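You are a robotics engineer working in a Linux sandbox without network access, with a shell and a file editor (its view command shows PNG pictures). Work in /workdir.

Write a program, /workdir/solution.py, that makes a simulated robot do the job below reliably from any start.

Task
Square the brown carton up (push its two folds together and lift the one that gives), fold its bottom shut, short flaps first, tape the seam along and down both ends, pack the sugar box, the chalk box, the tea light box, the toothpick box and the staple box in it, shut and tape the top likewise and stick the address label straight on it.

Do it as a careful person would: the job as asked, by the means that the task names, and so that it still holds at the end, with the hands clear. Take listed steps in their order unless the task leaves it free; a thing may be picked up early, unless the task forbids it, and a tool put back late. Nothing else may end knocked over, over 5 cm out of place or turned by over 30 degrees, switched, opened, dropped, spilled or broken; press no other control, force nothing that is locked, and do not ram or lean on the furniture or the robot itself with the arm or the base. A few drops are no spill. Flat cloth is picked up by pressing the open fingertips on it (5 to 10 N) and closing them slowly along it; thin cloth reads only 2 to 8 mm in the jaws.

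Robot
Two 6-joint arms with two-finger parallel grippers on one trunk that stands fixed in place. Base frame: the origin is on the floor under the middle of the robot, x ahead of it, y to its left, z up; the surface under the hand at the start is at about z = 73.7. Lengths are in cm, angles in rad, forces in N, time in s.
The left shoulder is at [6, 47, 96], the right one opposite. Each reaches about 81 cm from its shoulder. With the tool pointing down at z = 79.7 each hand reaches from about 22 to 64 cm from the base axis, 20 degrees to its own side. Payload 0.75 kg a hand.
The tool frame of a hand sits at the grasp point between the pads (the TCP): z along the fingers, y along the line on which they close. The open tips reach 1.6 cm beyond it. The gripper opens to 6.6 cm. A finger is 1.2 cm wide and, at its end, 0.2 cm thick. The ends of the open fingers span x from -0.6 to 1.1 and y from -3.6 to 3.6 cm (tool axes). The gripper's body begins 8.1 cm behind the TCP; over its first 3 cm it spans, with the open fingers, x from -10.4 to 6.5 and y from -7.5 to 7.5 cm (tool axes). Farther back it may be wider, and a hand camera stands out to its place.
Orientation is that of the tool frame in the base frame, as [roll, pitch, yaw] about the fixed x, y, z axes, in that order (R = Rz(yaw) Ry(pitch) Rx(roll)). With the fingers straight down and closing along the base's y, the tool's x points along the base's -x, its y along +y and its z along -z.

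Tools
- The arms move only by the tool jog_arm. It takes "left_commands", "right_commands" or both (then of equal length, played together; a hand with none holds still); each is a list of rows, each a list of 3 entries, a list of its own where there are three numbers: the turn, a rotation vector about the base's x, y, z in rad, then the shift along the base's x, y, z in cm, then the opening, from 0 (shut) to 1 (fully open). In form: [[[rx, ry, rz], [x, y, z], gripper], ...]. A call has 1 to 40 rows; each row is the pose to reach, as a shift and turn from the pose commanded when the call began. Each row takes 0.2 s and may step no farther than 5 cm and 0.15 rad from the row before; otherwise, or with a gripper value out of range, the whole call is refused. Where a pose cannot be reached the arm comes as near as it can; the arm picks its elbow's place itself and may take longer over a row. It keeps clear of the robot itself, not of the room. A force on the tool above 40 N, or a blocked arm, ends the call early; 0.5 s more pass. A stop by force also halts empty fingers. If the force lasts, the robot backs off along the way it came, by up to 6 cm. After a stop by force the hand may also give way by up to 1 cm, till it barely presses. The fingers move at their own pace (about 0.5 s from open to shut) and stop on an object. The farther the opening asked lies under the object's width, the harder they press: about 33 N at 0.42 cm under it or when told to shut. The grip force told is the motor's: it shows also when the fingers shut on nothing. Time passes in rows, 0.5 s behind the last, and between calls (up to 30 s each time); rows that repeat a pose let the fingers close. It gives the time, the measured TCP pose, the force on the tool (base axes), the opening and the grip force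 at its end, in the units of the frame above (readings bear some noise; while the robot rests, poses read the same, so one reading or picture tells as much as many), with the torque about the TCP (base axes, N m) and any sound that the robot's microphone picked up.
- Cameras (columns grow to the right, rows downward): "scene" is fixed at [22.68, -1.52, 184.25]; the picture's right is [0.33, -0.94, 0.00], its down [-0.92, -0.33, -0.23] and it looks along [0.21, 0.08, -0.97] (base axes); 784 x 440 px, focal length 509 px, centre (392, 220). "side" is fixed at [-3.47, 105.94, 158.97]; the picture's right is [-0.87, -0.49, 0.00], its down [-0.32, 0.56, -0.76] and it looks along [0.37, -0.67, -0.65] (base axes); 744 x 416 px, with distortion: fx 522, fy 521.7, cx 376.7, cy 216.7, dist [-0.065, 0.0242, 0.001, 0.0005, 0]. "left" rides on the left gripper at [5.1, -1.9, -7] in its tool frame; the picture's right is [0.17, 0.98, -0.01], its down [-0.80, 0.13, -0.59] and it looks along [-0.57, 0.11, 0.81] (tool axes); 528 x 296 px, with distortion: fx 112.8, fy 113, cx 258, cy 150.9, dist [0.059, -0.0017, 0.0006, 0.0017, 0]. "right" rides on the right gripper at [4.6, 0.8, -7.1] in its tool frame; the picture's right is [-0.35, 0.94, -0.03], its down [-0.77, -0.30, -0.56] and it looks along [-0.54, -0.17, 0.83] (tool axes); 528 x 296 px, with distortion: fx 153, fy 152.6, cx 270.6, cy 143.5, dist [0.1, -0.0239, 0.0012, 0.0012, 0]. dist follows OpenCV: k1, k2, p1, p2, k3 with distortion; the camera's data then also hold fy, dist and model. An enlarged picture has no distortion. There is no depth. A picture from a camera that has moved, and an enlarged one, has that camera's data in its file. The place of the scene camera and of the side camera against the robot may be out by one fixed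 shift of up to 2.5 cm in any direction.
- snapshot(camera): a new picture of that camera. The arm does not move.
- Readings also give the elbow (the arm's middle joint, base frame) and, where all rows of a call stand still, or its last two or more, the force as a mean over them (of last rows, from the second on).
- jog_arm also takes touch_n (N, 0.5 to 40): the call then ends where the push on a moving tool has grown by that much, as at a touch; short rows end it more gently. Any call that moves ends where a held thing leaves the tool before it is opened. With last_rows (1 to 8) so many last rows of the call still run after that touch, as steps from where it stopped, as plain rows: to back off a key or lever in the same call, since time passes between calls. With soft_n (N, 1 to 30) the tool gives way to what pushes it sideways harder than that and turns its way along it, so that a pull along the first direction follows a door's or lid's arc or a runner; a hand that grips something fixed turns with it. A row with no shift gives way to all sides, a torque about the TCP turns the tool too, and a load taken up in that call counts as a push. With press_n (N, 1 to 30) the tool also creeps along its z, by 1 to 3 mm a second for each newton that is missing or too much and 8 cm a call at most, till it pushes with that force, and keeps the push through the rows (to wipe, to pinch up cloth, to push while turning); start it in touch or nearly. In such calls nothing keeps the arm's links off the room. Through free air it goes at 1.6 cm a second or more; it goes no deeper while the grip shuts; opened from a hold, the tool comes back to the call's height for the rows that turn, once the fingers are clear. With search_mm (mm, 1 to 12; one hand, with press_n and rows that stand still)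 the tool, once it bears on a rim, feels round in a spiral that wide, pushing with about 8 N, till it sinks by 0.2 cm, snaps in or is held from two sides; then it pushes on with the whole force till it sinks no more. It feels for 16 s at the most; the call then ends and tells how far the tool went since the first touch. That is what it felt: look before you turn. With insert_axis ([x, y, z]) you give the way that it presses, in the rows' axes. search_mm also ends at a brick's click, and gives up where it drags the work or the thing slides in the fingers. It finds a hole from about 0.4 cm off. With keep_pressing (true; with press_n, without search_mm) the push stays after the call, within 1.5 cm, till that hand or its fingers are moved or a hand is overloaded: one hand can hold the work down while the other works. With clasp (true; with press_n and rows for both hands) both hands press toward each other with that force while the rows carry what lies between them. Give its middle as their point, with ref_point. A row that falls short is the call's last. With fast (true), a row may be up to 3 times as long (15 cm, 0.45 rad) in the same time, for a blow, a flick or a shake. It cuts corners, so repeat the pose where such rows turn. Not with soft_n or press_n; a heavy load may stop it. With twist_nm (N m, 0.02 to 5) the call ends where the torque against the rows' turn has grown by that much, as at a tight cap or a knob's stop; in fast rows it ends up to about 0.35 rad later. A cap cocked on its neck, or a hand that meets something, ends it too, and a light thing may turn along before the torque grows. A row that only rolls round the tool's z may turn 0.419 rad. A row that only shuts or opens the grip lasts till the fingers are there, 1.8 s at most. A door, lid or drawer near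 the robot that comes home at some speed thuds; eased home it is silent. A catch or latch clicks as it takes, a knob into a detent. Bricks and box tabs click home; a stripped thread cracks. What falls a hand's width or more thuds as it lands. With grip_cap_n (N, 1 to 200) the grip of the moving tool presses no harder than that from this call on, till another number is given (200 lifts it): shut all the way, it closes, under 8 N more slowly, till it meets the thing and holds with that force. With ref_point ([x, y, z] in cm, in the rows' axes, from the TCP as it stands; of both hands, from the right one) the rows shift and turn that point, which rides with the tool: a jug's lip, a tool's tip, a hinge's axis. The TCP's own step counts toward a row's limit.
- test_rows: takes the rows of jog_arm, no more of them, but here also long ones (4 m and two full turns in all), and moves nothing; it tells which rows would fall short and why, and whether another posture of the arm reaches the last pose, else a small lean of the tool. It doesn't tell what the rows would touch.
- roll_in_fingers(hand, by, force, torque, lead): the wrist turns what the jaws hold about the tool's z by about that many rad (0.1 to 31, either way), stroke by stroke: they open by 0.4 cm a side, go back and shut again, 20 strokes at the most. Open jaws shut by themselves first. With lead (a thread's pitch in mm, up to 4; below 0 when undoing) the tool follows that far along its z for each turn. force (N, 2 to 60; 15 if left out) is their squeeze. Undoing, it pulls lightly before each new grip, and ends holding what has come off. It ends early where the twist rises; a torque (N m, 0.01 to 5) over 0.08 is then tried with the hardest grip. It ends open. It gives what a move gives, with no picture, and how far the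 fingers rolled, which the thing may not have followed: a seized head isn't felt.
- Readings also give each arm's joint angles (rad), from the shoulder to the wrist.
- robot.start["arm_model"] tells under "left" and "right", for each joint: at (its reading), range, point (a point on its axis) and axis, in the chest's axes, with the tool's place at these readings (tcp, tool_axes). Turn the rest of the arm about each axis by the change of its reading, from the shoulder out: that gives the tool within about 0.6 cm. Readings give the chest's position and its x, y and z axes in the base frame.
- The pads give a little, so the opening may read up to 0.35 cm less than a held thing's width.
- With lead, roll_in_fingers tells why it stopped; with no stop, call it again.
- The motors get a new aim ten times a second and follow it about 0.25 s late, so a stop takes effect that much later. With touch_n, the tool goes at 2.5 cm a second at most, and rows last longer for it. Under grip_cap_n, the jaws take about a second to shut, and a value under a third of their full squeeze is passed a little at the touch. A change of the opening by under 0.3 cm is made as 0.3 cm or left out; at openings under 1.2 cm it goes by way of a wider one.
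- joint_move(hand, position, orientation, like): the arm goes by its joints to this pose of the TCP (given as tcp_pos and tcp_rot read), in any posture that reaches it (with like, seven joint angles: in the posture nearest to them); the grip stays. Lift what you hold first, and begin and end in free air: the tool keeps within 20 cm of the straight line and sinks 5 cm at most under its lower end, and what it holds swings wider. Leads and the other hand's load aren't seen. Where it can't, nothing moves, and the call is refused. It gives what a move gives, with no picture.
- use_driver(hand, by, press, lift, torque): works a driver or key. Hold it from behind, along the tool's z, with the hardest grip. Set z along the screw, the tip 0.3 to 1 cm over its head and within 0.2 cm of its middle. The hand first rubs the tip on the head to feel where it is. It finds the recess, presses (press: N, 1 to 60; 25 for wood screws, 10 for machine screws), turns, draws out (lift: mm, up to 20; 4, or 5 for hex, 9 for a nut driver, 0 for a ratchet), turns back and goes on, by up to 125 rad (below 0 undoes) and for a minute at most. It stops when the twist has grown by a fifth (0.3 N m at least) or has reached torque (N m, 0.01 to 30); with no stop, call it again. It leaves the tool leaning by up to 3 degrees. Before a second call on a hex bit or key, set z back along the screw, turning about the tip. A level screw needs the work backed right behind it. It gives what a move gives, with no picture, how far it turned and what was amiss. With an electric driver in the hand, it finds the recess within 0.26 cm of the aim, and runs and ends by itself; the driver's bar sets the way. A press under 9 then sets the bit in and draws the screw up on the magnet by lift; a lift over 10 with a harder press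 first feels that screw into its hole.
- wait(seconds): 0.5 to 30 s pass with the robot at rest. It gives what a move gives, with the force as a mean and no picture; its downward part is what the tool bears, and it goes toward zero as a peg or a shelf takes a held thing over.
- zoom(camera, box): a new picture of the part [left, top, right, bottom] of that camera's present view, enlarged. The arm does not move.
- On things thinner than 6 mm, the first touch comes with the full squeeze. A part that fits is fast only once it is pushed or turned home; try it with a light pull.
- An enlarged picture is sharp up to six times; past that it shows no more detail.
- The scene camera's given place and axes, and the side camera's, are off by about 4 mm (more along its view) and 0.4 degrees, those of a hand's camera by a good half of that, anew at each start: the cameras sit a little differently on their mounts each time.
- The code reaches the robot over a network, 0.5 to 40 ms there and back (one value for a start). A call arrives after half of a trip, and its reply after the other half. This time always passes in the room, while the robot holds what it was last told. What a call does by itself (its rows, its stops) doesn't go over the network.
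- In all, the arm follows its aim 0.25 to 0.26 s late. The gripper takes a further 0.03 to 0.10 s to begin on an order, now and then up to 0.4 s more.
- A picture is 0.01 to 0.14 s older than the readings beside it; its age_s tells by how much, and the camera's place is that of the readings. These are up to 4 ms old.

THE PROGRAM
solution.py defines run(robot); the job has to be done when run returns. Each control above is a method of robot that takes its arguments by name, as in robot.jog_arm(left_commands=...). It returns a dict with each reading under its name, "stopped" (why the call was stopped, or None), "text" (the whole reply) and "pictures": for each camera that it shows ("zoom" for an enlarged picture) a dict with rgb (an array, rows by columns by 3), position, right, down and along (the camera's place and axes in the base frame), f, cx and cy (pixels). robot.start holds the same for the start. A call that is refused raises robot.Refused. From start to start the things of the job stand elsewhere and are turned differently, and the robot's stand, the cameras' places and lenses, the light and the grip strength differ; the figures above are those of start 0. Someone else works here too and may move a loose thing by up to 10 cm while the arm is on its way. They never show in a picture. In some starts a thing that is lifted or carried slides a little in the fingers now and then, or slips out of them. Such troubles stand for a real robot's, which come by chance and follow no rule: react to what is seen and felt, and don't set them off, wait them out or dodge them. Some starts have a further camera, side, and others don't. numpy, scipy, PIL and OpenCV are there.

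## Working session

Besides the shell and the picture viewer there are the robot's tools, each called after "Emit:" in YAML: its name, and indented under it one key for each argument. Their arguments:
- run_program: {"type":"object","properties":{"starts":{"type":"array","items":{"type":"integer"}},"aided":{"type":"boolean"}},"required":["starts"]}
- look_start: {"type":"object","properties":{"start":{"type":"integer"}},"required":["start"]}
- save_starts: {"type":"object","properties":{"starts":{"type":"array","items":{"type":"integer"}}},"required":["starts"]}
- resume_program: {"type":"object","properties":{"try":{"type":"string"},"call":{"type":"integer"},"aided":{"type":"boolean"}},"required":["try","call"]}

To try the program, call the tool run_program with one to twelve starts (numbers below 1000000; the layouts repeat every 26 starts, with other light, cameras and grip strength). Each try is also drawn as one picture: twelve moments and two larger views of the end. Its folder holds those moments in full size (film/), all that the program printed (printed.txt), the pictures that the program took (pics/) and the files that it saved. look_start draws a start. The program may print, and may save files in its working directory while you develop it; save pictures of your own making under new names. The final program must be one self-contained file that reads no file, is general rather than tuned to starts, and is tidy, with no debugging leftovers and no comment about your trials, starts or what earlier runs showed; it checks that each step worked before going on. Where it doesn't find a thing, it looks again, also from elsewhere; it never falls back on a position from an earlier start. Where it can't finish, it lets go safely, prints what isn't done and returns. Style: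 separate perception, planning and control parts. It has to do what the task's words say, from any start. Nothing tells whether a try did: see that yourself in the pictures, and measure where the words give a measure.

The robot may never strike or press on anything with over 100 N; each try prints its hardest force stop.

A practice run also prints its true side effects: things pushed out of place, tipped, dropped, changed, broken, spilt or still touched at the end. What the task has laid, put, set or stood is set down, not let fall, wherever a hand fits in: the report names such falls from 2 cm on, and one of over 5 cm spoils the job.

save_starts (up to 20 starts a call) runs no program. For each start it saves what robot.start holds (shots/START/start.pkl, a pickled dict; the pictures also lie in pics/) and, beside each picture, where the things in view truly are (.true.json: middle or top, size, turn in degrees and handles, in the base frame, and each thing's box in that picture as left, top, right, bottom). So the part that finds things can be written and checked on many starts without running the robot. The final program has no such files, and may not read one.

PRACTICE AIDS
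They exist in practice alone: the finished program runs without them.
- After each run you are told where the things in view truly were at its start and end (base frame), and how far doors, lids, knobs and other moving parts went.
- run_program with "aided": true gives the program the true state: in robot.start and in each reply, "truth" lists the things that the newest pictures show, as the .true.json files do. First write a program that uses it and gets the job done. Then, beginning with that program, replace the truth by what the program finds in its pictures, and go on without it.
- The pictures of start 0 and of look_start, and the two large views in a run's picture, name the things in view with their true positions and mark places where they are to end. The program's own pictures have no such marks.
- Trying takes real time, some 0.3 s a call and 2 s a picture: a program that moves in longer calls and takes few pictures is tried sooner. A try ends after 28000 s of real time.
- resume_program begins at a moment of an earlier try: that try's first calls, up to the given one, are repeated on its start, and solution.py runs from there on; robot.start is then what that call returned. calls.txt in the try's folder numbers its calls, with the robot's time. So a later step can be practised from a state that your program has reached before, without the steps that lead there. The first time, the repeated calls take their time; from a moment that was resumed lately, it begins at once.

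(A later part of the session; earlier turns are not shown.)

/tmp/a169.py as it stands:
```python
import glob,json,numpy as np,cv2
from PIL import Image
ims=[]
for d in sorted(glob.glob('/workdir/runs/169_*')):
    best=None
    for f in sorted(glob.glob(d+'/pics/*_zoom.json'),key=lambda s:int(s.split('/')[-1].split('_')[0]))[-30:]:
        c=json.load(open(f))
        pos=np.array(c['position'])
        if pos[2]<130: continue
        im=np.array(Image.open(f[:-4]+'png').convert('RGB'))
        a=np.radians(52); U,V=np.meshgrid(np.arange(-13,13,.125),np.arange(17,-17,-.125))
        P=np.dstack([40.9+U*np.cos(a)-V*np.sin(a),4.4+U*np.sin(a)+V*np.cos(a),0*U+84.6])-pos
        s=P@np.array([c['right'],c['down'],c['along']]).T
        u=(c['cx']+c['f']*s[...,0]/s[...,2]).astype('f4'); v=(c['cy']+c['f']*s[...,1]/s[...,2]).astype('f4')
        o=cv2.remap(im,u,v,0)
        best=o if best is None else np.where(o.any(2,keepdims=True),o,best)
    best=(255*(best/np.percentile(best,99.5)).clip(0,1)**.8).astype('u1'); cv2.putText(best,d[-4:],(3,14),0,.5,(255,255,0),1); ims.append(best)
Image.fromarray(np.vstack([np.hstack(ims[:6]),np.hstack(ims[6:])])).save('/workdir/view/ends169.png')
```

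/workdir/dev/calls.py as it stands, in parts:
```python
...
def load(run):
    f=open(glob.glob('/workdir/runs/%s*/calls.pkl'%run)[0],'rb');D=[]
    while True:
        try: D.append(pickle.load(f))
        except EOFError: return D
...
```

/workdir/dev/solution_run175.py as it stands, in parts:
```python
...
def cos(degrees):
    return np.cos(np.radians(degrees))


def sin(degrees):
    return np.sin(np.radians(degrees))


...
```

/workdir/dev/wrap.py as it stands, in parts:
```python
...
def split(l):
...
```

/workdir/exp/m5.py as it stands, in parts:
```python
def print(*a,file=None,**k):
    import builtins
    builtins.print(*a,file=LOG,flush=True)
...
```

View /workdir/view/cut175.png

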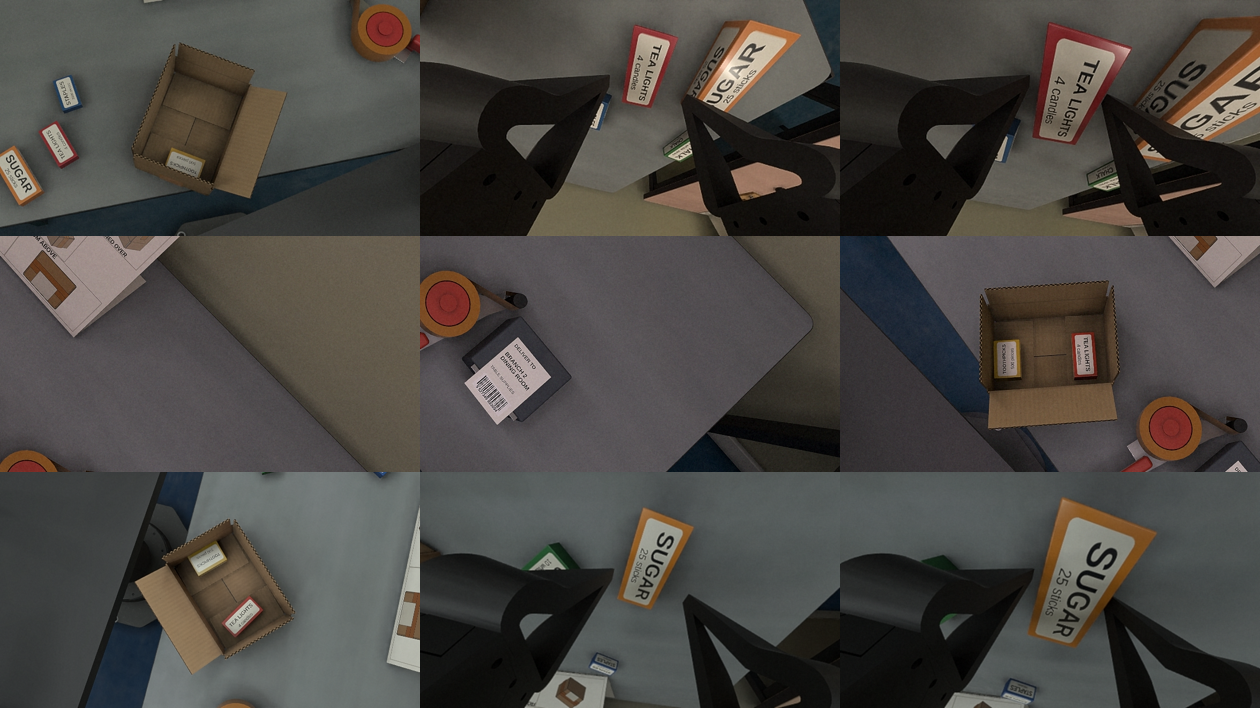

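Emit:
run_program:
  starts: [1139,1145,1147,1136]

```text
start 1139: the program ran to its end; ended at 1641 s after 813 calls; force stops 0; side effects: none; picture: runs/176_start1139/film.png
truly, at the start (base frame, cm): brown carton middle [49.1, -12.5, 74.2], turned -111.0 degrees; sugar box middle [49.1, 11.1, 75.8], turned 82.0 degrees; brown carton inside top [45.0, -10.9, 81.9], turned -111.0 degrees; chalk box middle [58.6, 3.4, 75.1], turned -129.0 degrees; tea light box middle [44.2, 25.7, 75.7], turned 10.0 degrees; toothpick box middle [32.6, -6.5, 75.7], turned 31.0 degrees; staple box middle [53.4, 20.5, 75.3], turned -2.0 degrees; address label middle [36.5, -62.9, 81.6], turned -123.0 degrees; brown carton back wall middle [43.7, -26.5, 75.1], turned to 178.0 degrees (shut 90.0, open 0.0); brown carton back bottom flap middle [35.4, -23.3, 75.1], turned to 0.0 degrees (shut 90.0, open 0.0); brown carton back top flap middle [51.9, -29.7, 75.1], turned to 0.0 degrees (shut 90.0, open 0.0); red tape gun middle [38.6, -46.0, 76.9], turned 31.0 degrees; brown carton front bottom flap middle [40.8, -9.3, 74.2], turned to 0.0 degrees (shut 90.0, open 0.0); brown carton left wall middle [50.2, -9.7, 74.9], turned to 2.0 degrees (shut 90.0, open 0.0); brown carton left bottom flap middle [42.3, -6.6, 74.9], turned to 0.0 degrees (shut 90.0, open 0.0); brown carton front top flap middle [57.4, -15.7, 74.2], turned to 0.0 degrees (shut 90.0, open 0.0)
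truly, at the end (base frame, cm): brown carton middle [45.8, 9.6, 79.3], turned -36.0 degrees; sugar box middle [40.7, 2.9, 76.2], turned 52.0 degrees; brown carton inside top [41.3, 3.4, 74.8], turned -36.0 degrees; chalk box middle [41.0, 3.0, 79.1], turned -126.0 degrees; tea light box middle [46.5, -1.2, 76.5], turned -133.0 degrees; toothpick box middle [34.4, 7.5, 76.5], turned 54.0 degrees; staple box middle [42.1, 4.8, 81.5], turned -125.0 degrees; address label middle [39.8, 0.5, 84.5], turned 54.0 degrees; label feeder middle [38.7, -64.3, 77.8], turned -123.0 degrees
truly, parts that move: brown carton back wall turns from 90 (shut) to 0 (open) degrees: 178 at the start, 45 to 178 on the way, 90.1 at the end; brown carton back bottom flap turns from 90 (shut) to 0 (open) degrees: 0 at the start, -1.5 to 90.3 on the way, 90 at the end; brown carton back top flap turns from 90 (shut) to 0 (open) degrees: 0 at the start, -97.2 to 90.3 on the way, 90.3 at the end; brown carton front bottom flap turns from 90 (shut) to 0 (open) degrees: 0 at the start, 0 to 90.3 on the way, 90 at the end; brown carton left wall turns from 90 (shut) to 0 (open) degrees: 2 at the start, 2 to 135 on the way, 89.9 at the end; brown carton left bottom flap turns from 90 (shut) to 0 (open) degrees: 0 at the start, -14.9 to 127.7 on the way, 89.7 at the end; brown carton front top flap turns from 90 (shut) to 0 (open) degrees: 0 at the start, -4.5 to 90.3 on the way, 90.2 at the end; brown carton left top flap turns from 90 (shut) to 0 (open) degrees: 0 at the start, -12.9 to 124.8 on the way, 90 at the end
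The carton is packed, taped and labelled.

start 1145: the program ran to its end; ended at 1583 s after 742 calls; force stops 0; side effects: none; picture: runs/176_start1145/film.png
truly, at the start (base frame, cm): brown carton middle [46.8, 10.4, 74.2], turned -98.0 degrees; sugar box middle [55.5, 43.5, 75.8], turned -50.0 degrees; brown carton inside top [42.4, 11.1, 81.9], turned -98.0 degrees; chalk box middle [62.6, 29.9, 75.1], turned 158.0 degrees; tea light box middle [36.9, 35.6, 75.7], turned -44.0 degrees; toothpick box middle [51.3, 34.5, 75.7], turned -165.0 degrees; staple box middle [38.4, 46.2, 75.3], turned -72.0 degrees; address label middle [38.6, -38.9, 81.5], turned -98.0 degrees; brown carton back bottom flap middle [35.8, -3.1, 75.1], turned to 0.0 degrees (shut 90.0, open 0.0); brown carton back wall middle [44.6, -4.4, 75.1], turned to 178.0 degrees (shut 90.0, open 0.0); brown carton front bottom flap middle [38.0, 11.7, 74.2], turned to 0.0 degrees (shut 90.0, open 0.0); brown carton back top flap middle [53.4, -5.7, 75.1], turned to 0.0 degrees (shut 90.0, open 0.0); brown carton left bottom flap middle [38.8, 14.6, 74.9], turned to 0.0 degrees (shut 90.0, open 0.0); red tape gun middle [41.8, -24.3, 76.9], turned -14.0 degrees; brown carton left wall middle [47.2, 13.4, 74.9], turned to 2.0 degrees (shut 90.0, open 0.0); brown carton front top flap middle [55.6, 9.1, 74.2], turned to 0.0 degrees (shut 90.0, open 0.0)
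truly, at the end (base frame, cm): brown carton middle [45.3, 11.2, 79.3], turned -39.0 degrees; sugar box middle [39.5, 4.9, 76.2], turned -128.0 degrees; brown carton inside top [40.5, 5.3, 74.8], turned -39.0 degrees; chalk box middle [39.8, 5.5, 79.1], turned 52.0 degrees; tea light box middle [44.6, 0.5, 76.4], turned -129.0 degrees; toothpick box middle [33.2, 9.5, 76.5], turned 49.0 degrees; staple box middle [41.2, 6.9, 81.5], turned -128.0 degrees; address label middle [39.0, 2.6, 84.5], turned 50.0 degrees
truly, parts that move: brown carton back bottom flap turns from 90 (shut) to 0 (open) degrees: 0 at the start, -1.5 to 90.3 on the way, 90 at the end; brown carton back wall turns from 90 (shut) to 0 (open) degrees: 178 at the start, 45 to 178 on the way, 88.3 at the end; brown carton front bottom flap turns from 90 (shut) to 0 (open) degrees: 0 at the start, -0.3 to 90.3 on the way, 90 at the end; brown carton back top flap turns from 90 (shut) to 0 (open) degrees: 0 at the start, -98.5 to 90.3 on the way, 90.3 at the end; brown carton left bottom flap turns from 90 (shut) to 0 (open) degrees: 0 at the start, -14.4 to 128.5 on the way, 89.7 at the end; brown carton left wall turns from 90 (shut) to 0 (open) degrees: 2 at the start, 2 to 135 on the way, 91.7 at the end; brown carton front top flap turns from 90 (shut) to 0 (open) degrees: 0 at the start, -5.1 to 90.3 on the way, 90.2 at the end; brown carton left top flap turns from 90 (shut) to 0 (open) degrees: 0 at the start, -13.2 to 127.7 on the way, 90 at the end
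The carton is packed, taped and labelled.

start 1147: the program ran to its end; ended at 1562 s after 712 calls; force stops 0; side effects: none; picture: runs/176_start1147/film.png
truly, at the start (base frame, cm): brown carton middle [39.0, 9.3, 75.1], turned -56.0 degrees; sugar box middle [34.4, 45.6, 76.7], turned -15.0 degrees; brown carton inside top [35.3, 6.8, 82.8], turned -56.0 degrees; chalk box middle [34.4, 27.1, 76.0], turned -79.0 degrees; tea light box middle [50.9, 36.8, 76.6], turned -113.0 degrees; toothpick box middle [47.9, 48.5, 76.6], turned -28.0 degrees; staple box middle [62.4, 36.9, 76.2], turned -117.0 degrees; address label middle [58.9, -36.9, 82.5], turned -78.0 degrees; brown carton front bottom flap middle [31.6, 4.4, 75.1], turned to 0.0 degrees (shut 90.0, open 0.0); brown carton left bottom flap middle [30.3, 7.1, 75.8], turned to 0.0 degrees (shut 90.0, open 0.0); brown carton back bottom flap middle [40.0, -8.1, 76.0], turned to 0.0 degrees (shut 90.0, open 0.0); brown carton left wall middle [37.3, 11.8, 75.8], turned to 2.0 degrees (shut 90.0, open 0.0); brown carton back wall middle [47.4, -3.1, 76.0], turned to 178.0 degrees (shut 90.0, open 0.0); brown carton front top flap middle [46.4, 14.3, 75.1], turned to 0.0 degrees (shut 90.0, open 0.0); brown carton left top flap middle [44.3, 16.6, 75.8], turned to 0.0 degrees (shut 90.0, open 0.0); brown carton back top flap middle [54.7, 1.9, 76.0], turned to 0.0 degrees (shut 90.0, open 0.0)
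truly, at the end (base frame, cm): brown carton middle [45.8, 11.3, 80.2], turned -36.0 degrees; sugar box middle [40.6, 4.3, 77.1], turned -126.0 degrees; brown carton inside top [41.3, 5.2, 75.7], turned -36.0 degrees; chalk box middle [40.9, 4.7, 80.0], turned -126.0 degrees; tea light box middle [46.4, 0.7, 77.4], turned 60.0 degrees; toothpick box middle [34.7, 9.3, 77.4], turned -125.0 degrees; staple box middle [41.9, 6.2, 82.4], turned 55.0 degrees; address label middle [39.4, 2.5, 85.4], turned 54.0 degrees
truly, parts that move: brown carton front bottom flap turns from 90 (shut) to 0 (open) degrees: 0 at the start, 0 to 90.3 on the way, 90 at the end; brown carton left bottom flap turns from 90 (shut) to 0 (open) degrees: 0 at the start, -16.1 to 127.3 on the way, 89.7 at the end; brown carton back bottom flap turns from 90 (shut) to 0 (open) degrees: 0 at the start, -0.1 to 90.3 on the way, 90 at the end; brown carton left wall turns from 90 (shut) to 0 (open) degrees: 2 at the start, 2 to 135 on the way, 90.7 at the end; brown carton back wall turns from 90 (shut) to 0 (open) degrees: 178 at the start, 45 to 178 on the way, 89.3 at the end; brown carton front top flap turns from 90 (shut) to 0 (open) degrees: 0 at the start, -5 to 90.3 on the way, 90.2 at the end; brown carton left top flap turns from 90 (shut) to 0 (open) degrees: 0 at the start, -12.4 to 126.7 on the way, 90 at the end; brown carton back top flap turns from 90 (shut) to 0 (open) degrees: 0 at the start, -98.7 to 90.3 on the way, 90.3 at the end
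The carton is packed, taped and labelled.

start 1136: the program ran to its end; ended at 1658 s after 864 calls; force stops 0; side effects: none; picture: runs/176_start1136/film.png
truly, at the start (base frame, cm): brown carton middle [46.1, 15.1, 74.9], turned -104.0 degrees; sugar box middle [58.1, 31.8, 76.6], turned 43.0 degrees; brown carton inside top [41.8, 16.2, 82.6], turned -104.0 degrees; chalk box middle [65.6, 15.1, 75.9], turned 61.0 degrees; tea light box middle [50.9, 48.5, 76.5], turned -110.0 degrees; toothpick box middle [45.1, 36.9, 76.5], turned 15.0 degrees; staple box middle [64.5, 41.4, 76.1], turned -37.0 degrees; address label middle [41.4, -36.5, 82.3], turned -104.0 degrees; brown carton back bottom flap middle [33.9, 2.7, 75.9], turned to 0.0 degrees (shut 90.0, open 0.0); brown carton back wall middle [42.5, 0.5, 75.9], turned to 178.0 degrees (shut 90.0, open 0.0); red tape gun middle [38.6, -18.1, 77.7], turned 13.0 degrees; brown carton back top flap middle [51.1, -1.6, 75.9], turned to 0.0 degrees (shut 90.0, open 0.0); brown carton front bottom flap middle [37.5, 17.2, 74.9], turned to 0.0 degrees (shut 90.0, open 0.0); brown carton left bottom flap middle [38.6, 20.1, 75.6], turned to 0.0 degrees (shut 90.0, open 0.0); brown carton left wall middle [46.9, 18.0, 75.6], turned to 2.0 degrees (shut 90.0, open 0.0); brown carton front top flap middle [54.8, 12.9, 74.9], turned to 0.0 degrees (shut 90.0, open 0.0)
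truly, at the end (base frame, cm): brown carton middle [44.6, 16.8, 80.0], turned -37.0 degrees; sugar box middle [39.6, 10.5, 76.9], turned -127.0 degrees; brown carton inside top [40.0, 10.7, 75.6], turned -37.0 degrees; chalk box middle [39.4, 10.4, 79.8], turned 53.0 degrees; tea light box middle [44.6, 6.4, 77.2], turned 55.0 degrees; toothpick box middle [33.4, 14.9, 77.2], turned -127.0 degrees; staple box middle [41.1, 12.1, 82.2], turned 51.0 degrees; address label middle [38.1, 8.0, 85.3], turned 54.0 degrees
truly, parts that move: brown carton back bottom flap turns from 90 (shut) to 0 (open) degrees: 0 at the start, -0.6 to 90.3 on the way, 90 at the end; brown carton back wall turns from 90 (shut) to 0 (open) degrees: 178 at the start, 45 to 178 on the way, 88.9 at the end; brown carton back top flap turns from 90 (shut) to 0 (open) degrees: 0 at the start, -95.5 to 90.3 on the way, 90.3 at the end; brown carton front bottom flap turns from 90 (shut) to 0 (open) degrees: 0 at the start, -0.8 to 90.3 on the way, 90 at the end; brown carton left bottom flap turns from 90 (shut) to 0 (open) degrees: 0 at the start, -13.4 to 126.7 on the way, 89.7 at the end; brown carton left wall turns from 90 (shut) to 0 (open) degrees: 2 at the start, 2 to 135 on the way, 91.1 at the end; brown carton front top flap turns from 90 (shut) to 0 (open) degrees: 0 at the start, -5.1 to 90.3 on the way, 90.2 at the end; brown carton left top flap turns from 90 (shut) to 0 (open) degrees: 0 at the start, -13.1 to 126.9 on the way, 90 at the end
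The carton is packed, taped and labelled.
```

```bash
cd /workdir; cmp solution.py dev/solution_run175.py && cmp solution.py runs/176_start1136/solution.py && echo same; ls runs/176_start1136/film | tr '\n' ' '; sed -e "s/169_\*/176_*/; s/ends169/ends176/" -e "s/np.hstack(ims\[:6\]),np.hstack(ims\[6:\])/np.hstack(ims)/" /tmp/a169.py > /tmp/a176.py && python3 /tmp/a176.py; echo; for d in runs/17[56]_*; do [ -f $d/calls.txt ] && echo $d snap=$(grep -c snap\\b $d/calls.txt) thud=$(grep -c thud $d/calls.txt) left=$(grep -c "left the tool" $d/calls.txt); done; grep -n -B2 -A2 "left the tool" runs/175_start1123/calls.txt | cut -c1-220; sed -n 1,5p runs/175_start1123/calls.txt | cut -c1-200; grep -n "#" solution.py | grep -v "====" | cut -c1-170
```

```text
same
00_0s.png 01_58s.png 02_111s.png 03_172s.png 04_256s.png 05_376s.png 06_586s.png 07_812s.png 08_1061s.png 09_1244s.png 10_1453s.png 11_1658s.png 
runs/175_start1112 snap=0 thud=0 left=0
runs/175_start1114 snap=0 thud=0 left=0
runs/175_start1115 snap=0 thud=0 left=0
runs/175_start1116 snap=0 thud=0 left=0
runs/175_start1117 snap=0 thud=0 left=0
runs/175_start1118 snap=0 thud=0 left=0
runs/175_start1120 snap=0 thud=0 left=0
runs/175_start1122 snap=0 thud=0 left=0
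runs/175_start1123 snap=0 thud=0 left=0
runs/176_start1136 snap=0 thud=0 left=0
runs/176_start1139 snap=0 thud=0 left=0
runs/176_start1145 snap=0 thud=0 left=0
runs/176_start1147 snap=0 thud=0 left=0
1 0.8 s joint_move
2 1.6 s joint_move
3 8.0 s jog_arm
4 8.0 s zoom
5 8.0 s zoom
17:# Geometry
119:# The arms
197:JOINT_STIFFNESS = np.array([72.0, 360.0, 400.0, 100.0, 150.0, 60.0])  # N m / rad
198:JOINT_SAG = np.array([0.0, 2.75, 1.9, 10.0, 2.5, 15.0]) * 1e-3  # rad / N m of the arm's own weight
199:JOINT_DRAG = np.array([2.5, 1.5, 2.0, 2.5, 3.0, 2.0]) * 1e-3  # rad
200:JOINT_DRAG_UNDER_LOAD = np.array([0.0, 1.6, 1.6, 0.0, 0.0, 0.0]) * 1e-3  # rad / N m
228:# The things of the job
231:# Boxes have their frame in their middle, x along their length.
236:# The tape gun has its frame in the handle's middle, x toward the roller and z away from the side plate.
245:# How the gun rests on its plate, its edges and its back, by the angle through which it is rolled round its handle.
248:# The label's frame is in its middle, x from its free end into the feeder.
251:DROOP = pose([-0.2, 0, -1.4], rot(X, 11) @ rot(Y, 19))  # roughly how the label hangs from its corner
253:# The carton's frame is in its middle, y along the seam and z toward the flaps that are being worked on.
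256:OPEN, FOLDED, SHUT = (0, -8, 0, -8), (50, 85, 50, 85), (90, 90, 90, 90)  # angles of the four flaps
261:# The gripper's rail, body, bracket, camera and wrist in the tool frame, and the platform that the arms stand on.
316:# Perception
387:        mirrored = np.vstack([frame[::-1], frame])  # closes a ring that the picture's upper edge cuts
573:    tape = view.colour["amber"] * ramp(view.light, 0.6, 0.8)  # shaded card is as deep in colour, but darker
797:# Planning
801:TUCKED = np.array([-0.35, 1.7])  # shoulder and elbow with the hand held high and near
802:LIFTING_TORQUE, HOLDING_TORQUE, SINKING_TORQUE = 10.5, 11.0, 11.3  # N m at the shoulder
804:# For each kind of work on the upright carton: the x, y and yaw at which both hands reach it best, how far it may be
805:# shifted from there, and the room that its middle should have to the table's edge.
896:        if a[4] * b[4] < 0:  # the other joints rest while the wrist passes through straight
1223:# Where each box is set in the carton (x, y, height of its underside), and how far off its middle it is held.
1224:# The first two are then pushed to the ends and the others are stacked between them, clear of the short flaps' sweep.
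1361:    on_edge = rot(Z, 27)  # a flat fingertip cuts into the card
1568:# Control
1606:            self.adrift = both(lambda _: 0.1)  # a stop resets what both hands are commanded
1671:            sent[4] = np.copysign(max(abs(sent[4]), 0.025), sent[4])  # a wrist that is quite straight has no definite roll
1784:CARRYING_TRIES = 7  # for steps in which a thing may slip out of the fingers
1801:    # Moving about, and recovering from a failed step
1841:            if arms.opening(hand) > 0.08:  # shut on nothing, the fingers stay so: in opening, one could slip under something
1866:    # Finding the things
1970:    # Handling the boxes
2058:    # Squaring the carton up
2182:    # Turning and moving the carton
2208:        for hand in HANDS:  # one at a time, since the carton may stand out over the table's edge
2286:    # Folding the flaps
2388:    # Handling the tape gun
2525:    # Taping
2677:    # Packing
2728:    # Labelling
2779:    # The steps of the job, in their order
2803:        ajar = chain([(0,)], cycle([(5, 5, 2.5, 0)]))  # once opened and pressed flat again, the carton springs up a little
```

View /workdir/view/ends176.png

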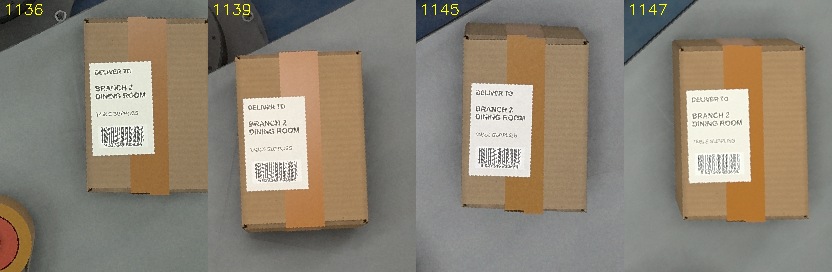

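View /workdir/runs/175_start1123/film.png

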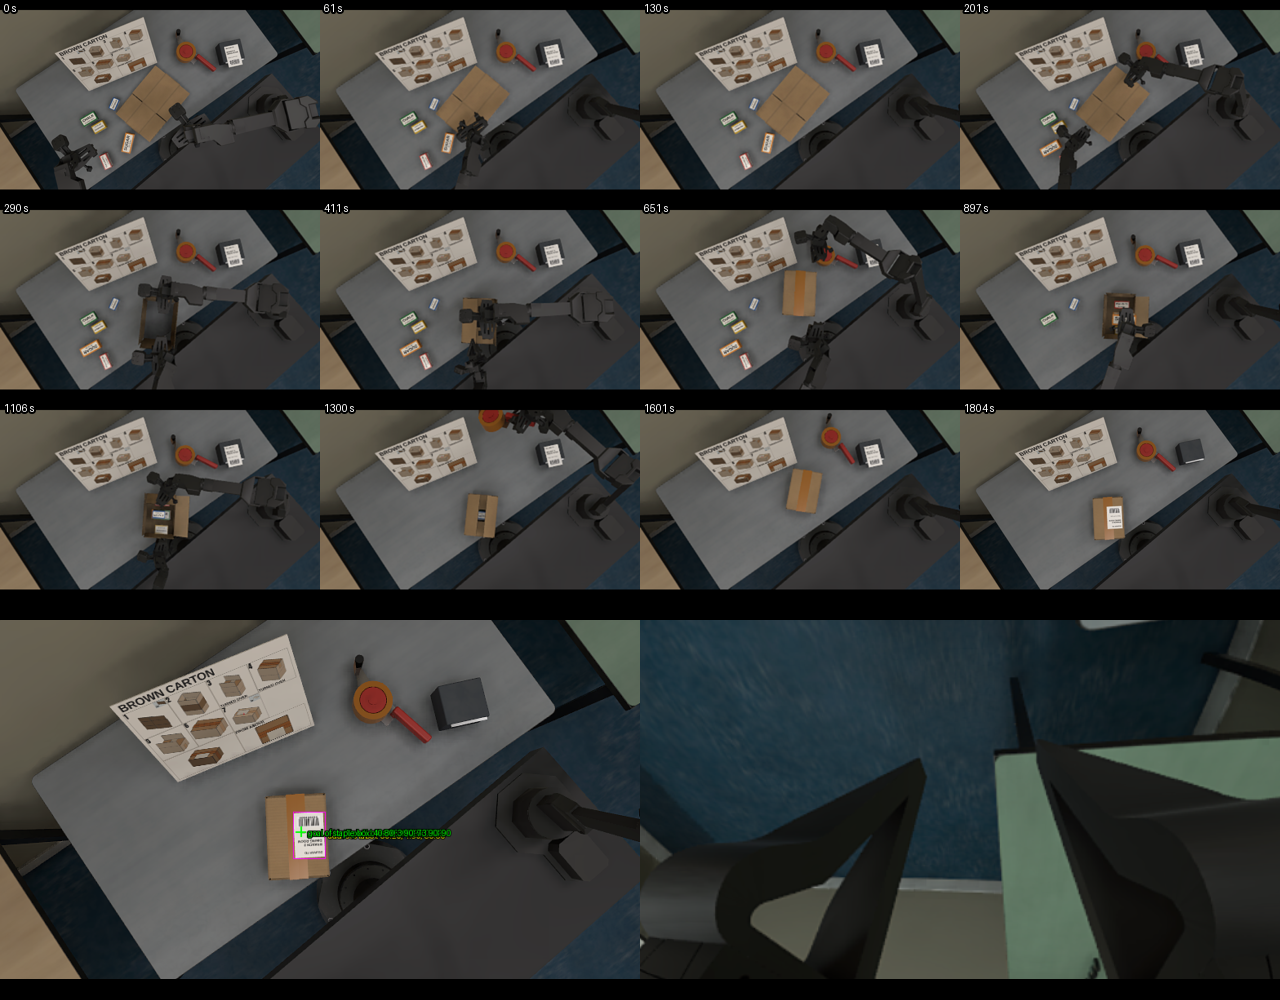

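```bash
cd /workdir && cat > /tmp/walls.py <<'E'
import glob,json,numpy as np,cv2
from PIL import Image
C={'175_start1112':(40.7,4.3,75.5,-39),'175_start1114':(41.2,3.4,74.0,-37),'175_start1115':(40.7,3.2,74.2,-37),'175_start1116':(39.7,4.9,73.9,-38),'175_start1117':(41.3,3.3,75.6,-38),'175_start1118':(40.4,5.5,75.5,-39),'175_start1120':(41,6.6,75.2,-33),'175_start1122':(40.2,5.5,75,-39),'175_start1123':(40.8,3.9,73.9,-37),'176_start1139':(41.3,3.4,74.8,-36),'176_start1145':(40.5,5.3,74.8,-39),'176_start1147':(41.3,5.2,75.7,-36),'176_start1136':(40,10.7,75.6,-37)}
ims=[]
for n,(x,y,z,yaw) in C.items():
    d='/workdir/runs/'+n; best=None; a=np.radians(yaw); e=np.array([np.cos(a),np.sin(a),0]); w=np.array([-e[1],e[0],0])
    for f in sorted(glob.glob(d+'/pics/*_zoom.json'),key=lambda s:int(s.split('/')[-1].split('_')[0]))[-4:]:
        c=json.load(open(f)); pos=np.array(c['position']); off=(pos-[x,y,z])@e
        if abs(off)<18: continue
        im=np.array(Image.open(f[:-4]+'png').convert('RGB'))
        U,V=np.meshgrid(np.arange(-10,10,.08),np.arange(16,-6,-.16))
        P=np.array([x,y,z])+np.sign(off)*11.2*e+U[...,None]*w+V[...,None]*[0,0,1]-pos
        s=P@np.array([c['right'],c['down'],c['along']]).T
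        o=cv2.remap(im,(c['cx']+c['f']*s[...,0]/s[...,2]).astype('f4'),(c['cy']+c['f']*s[...,1]/s[...,2]).astype('f4'),0)
        best=o if best is None else np.where(o.any(2,keepdims=True),o,best)
    print(n,round(off))
    if best is None: continue
    best=(255*(best/np.percentile(best,99.5)).clip(0,1)**.8).astype('u1'); cv2.putText(best,n[-4:]+' %+d'%off,(3,14),0,.5,(255,255,0),1); ims.append(best)
ims+=[0*ims[0]]*(-len(ims)%3)
Image.fromarray(np.vstack([np.hstack(ims[i:i+3]) for i in range(0,len(ims),3)])).save('/workdir/view/walls.png')
# overviews of 1123
d='/workdir/runs/175_start1123'; N=sorted(int(f.split('/')[-1].split('_')[0]) for f in glob.glob(d+'/pics/*_zoom.json') if json.load(open(f))['position'][2]>130)
G=[];i=0
while i<len(N)-3:
    if N[i+3]==N[i]+3: G.append(N[i]); i+=4
    else: i+=1
print(G); ims=[]
for g in G:
    best=None
    for k in range(g,g+4):
        f=d+'/pics/%03d_zoom.json'%k; c=json.load(open(f)); im=np.array(Image.open(f[:-4]+'png').convert('RGB'))
        Yy,Xx=np.meshgrid(np.arange(55,-65,-.5),np.arange(75,20,-.5)); s=(np.dstack([Xx,Yy,0*Xx+76])-c['position'])@np.array([c['right'],c['down'],c['along']]).T
        o=cv2.remap(im,(c['cx']+c['f']*s[...,0]/s[...,2]).astype('f4'),(c['cy']+c['f']*s[...,1]/s[...,2]).astype('f4'),0)
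        best=o if best is None else np.where(o.any(2,keepdims=True),o,best)
    best=(255*(best/255)**.7).astype('u1'); cv2.putText(best,str(g),(3,14),0,.5,(255,255,0),1); ims.append(best)
ims+=[0*ims[0]]*(-len(ims)%5)
Image.fromarray(np.vstack([np.hstack(ims[i:i+5]) for i in range(0,len(ims),5)])).save('/workdir/view/ov1123.png')
E
python3 /tmp/walls.py
```

```text
175_start1112 -10
175_start1114 -10
175_start1115 -15
175_start1116 -13
175_start1117 -40
175_start1118 -35
175_start1120 11
175_start1122 -7
175_start1123 3
176_start1139 14
176_start1145 -28
176_start1147 -24
176_start1136 -9
[5, 81, 101, 235, 239, 385, 389, 418, 422, 426, 457, 461, 465, 489, 493, 497, 524, 528, 552, 581, 639, 643, 671, 691, 798, 852, 856, 874]
```

View /workdir/view/walls.png

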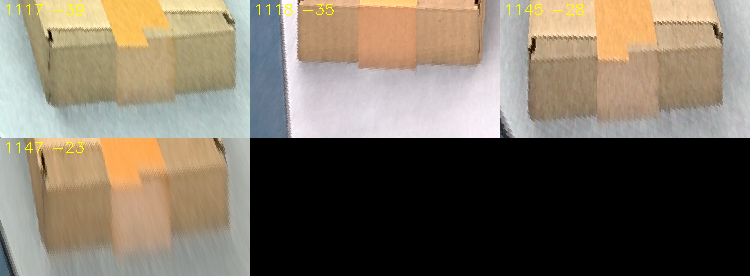

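View /workdir/view/ov1123.png

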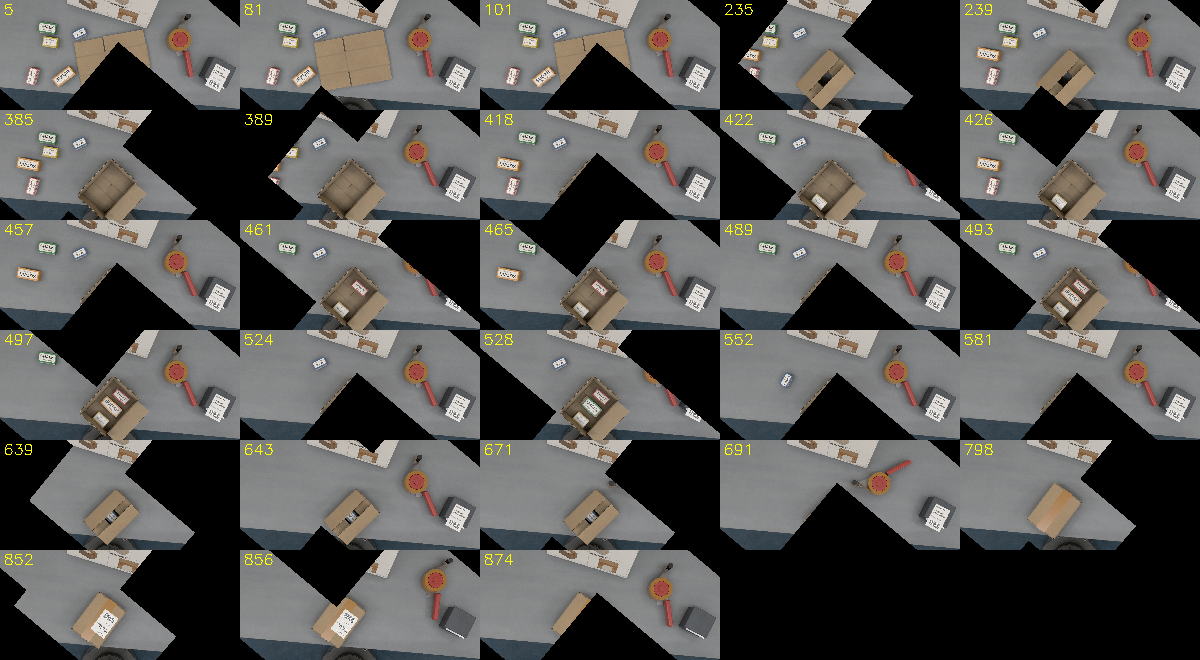

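```bash
cd /workdir && cmp solution.py runs/176_start1136/solution.py && cmp solution.py runs/175_start1112/solution.py && python3 -m py_compile solution.py && echo "solution.py is the file that was tried"
```

```text
solution.py is the file that was tried
```

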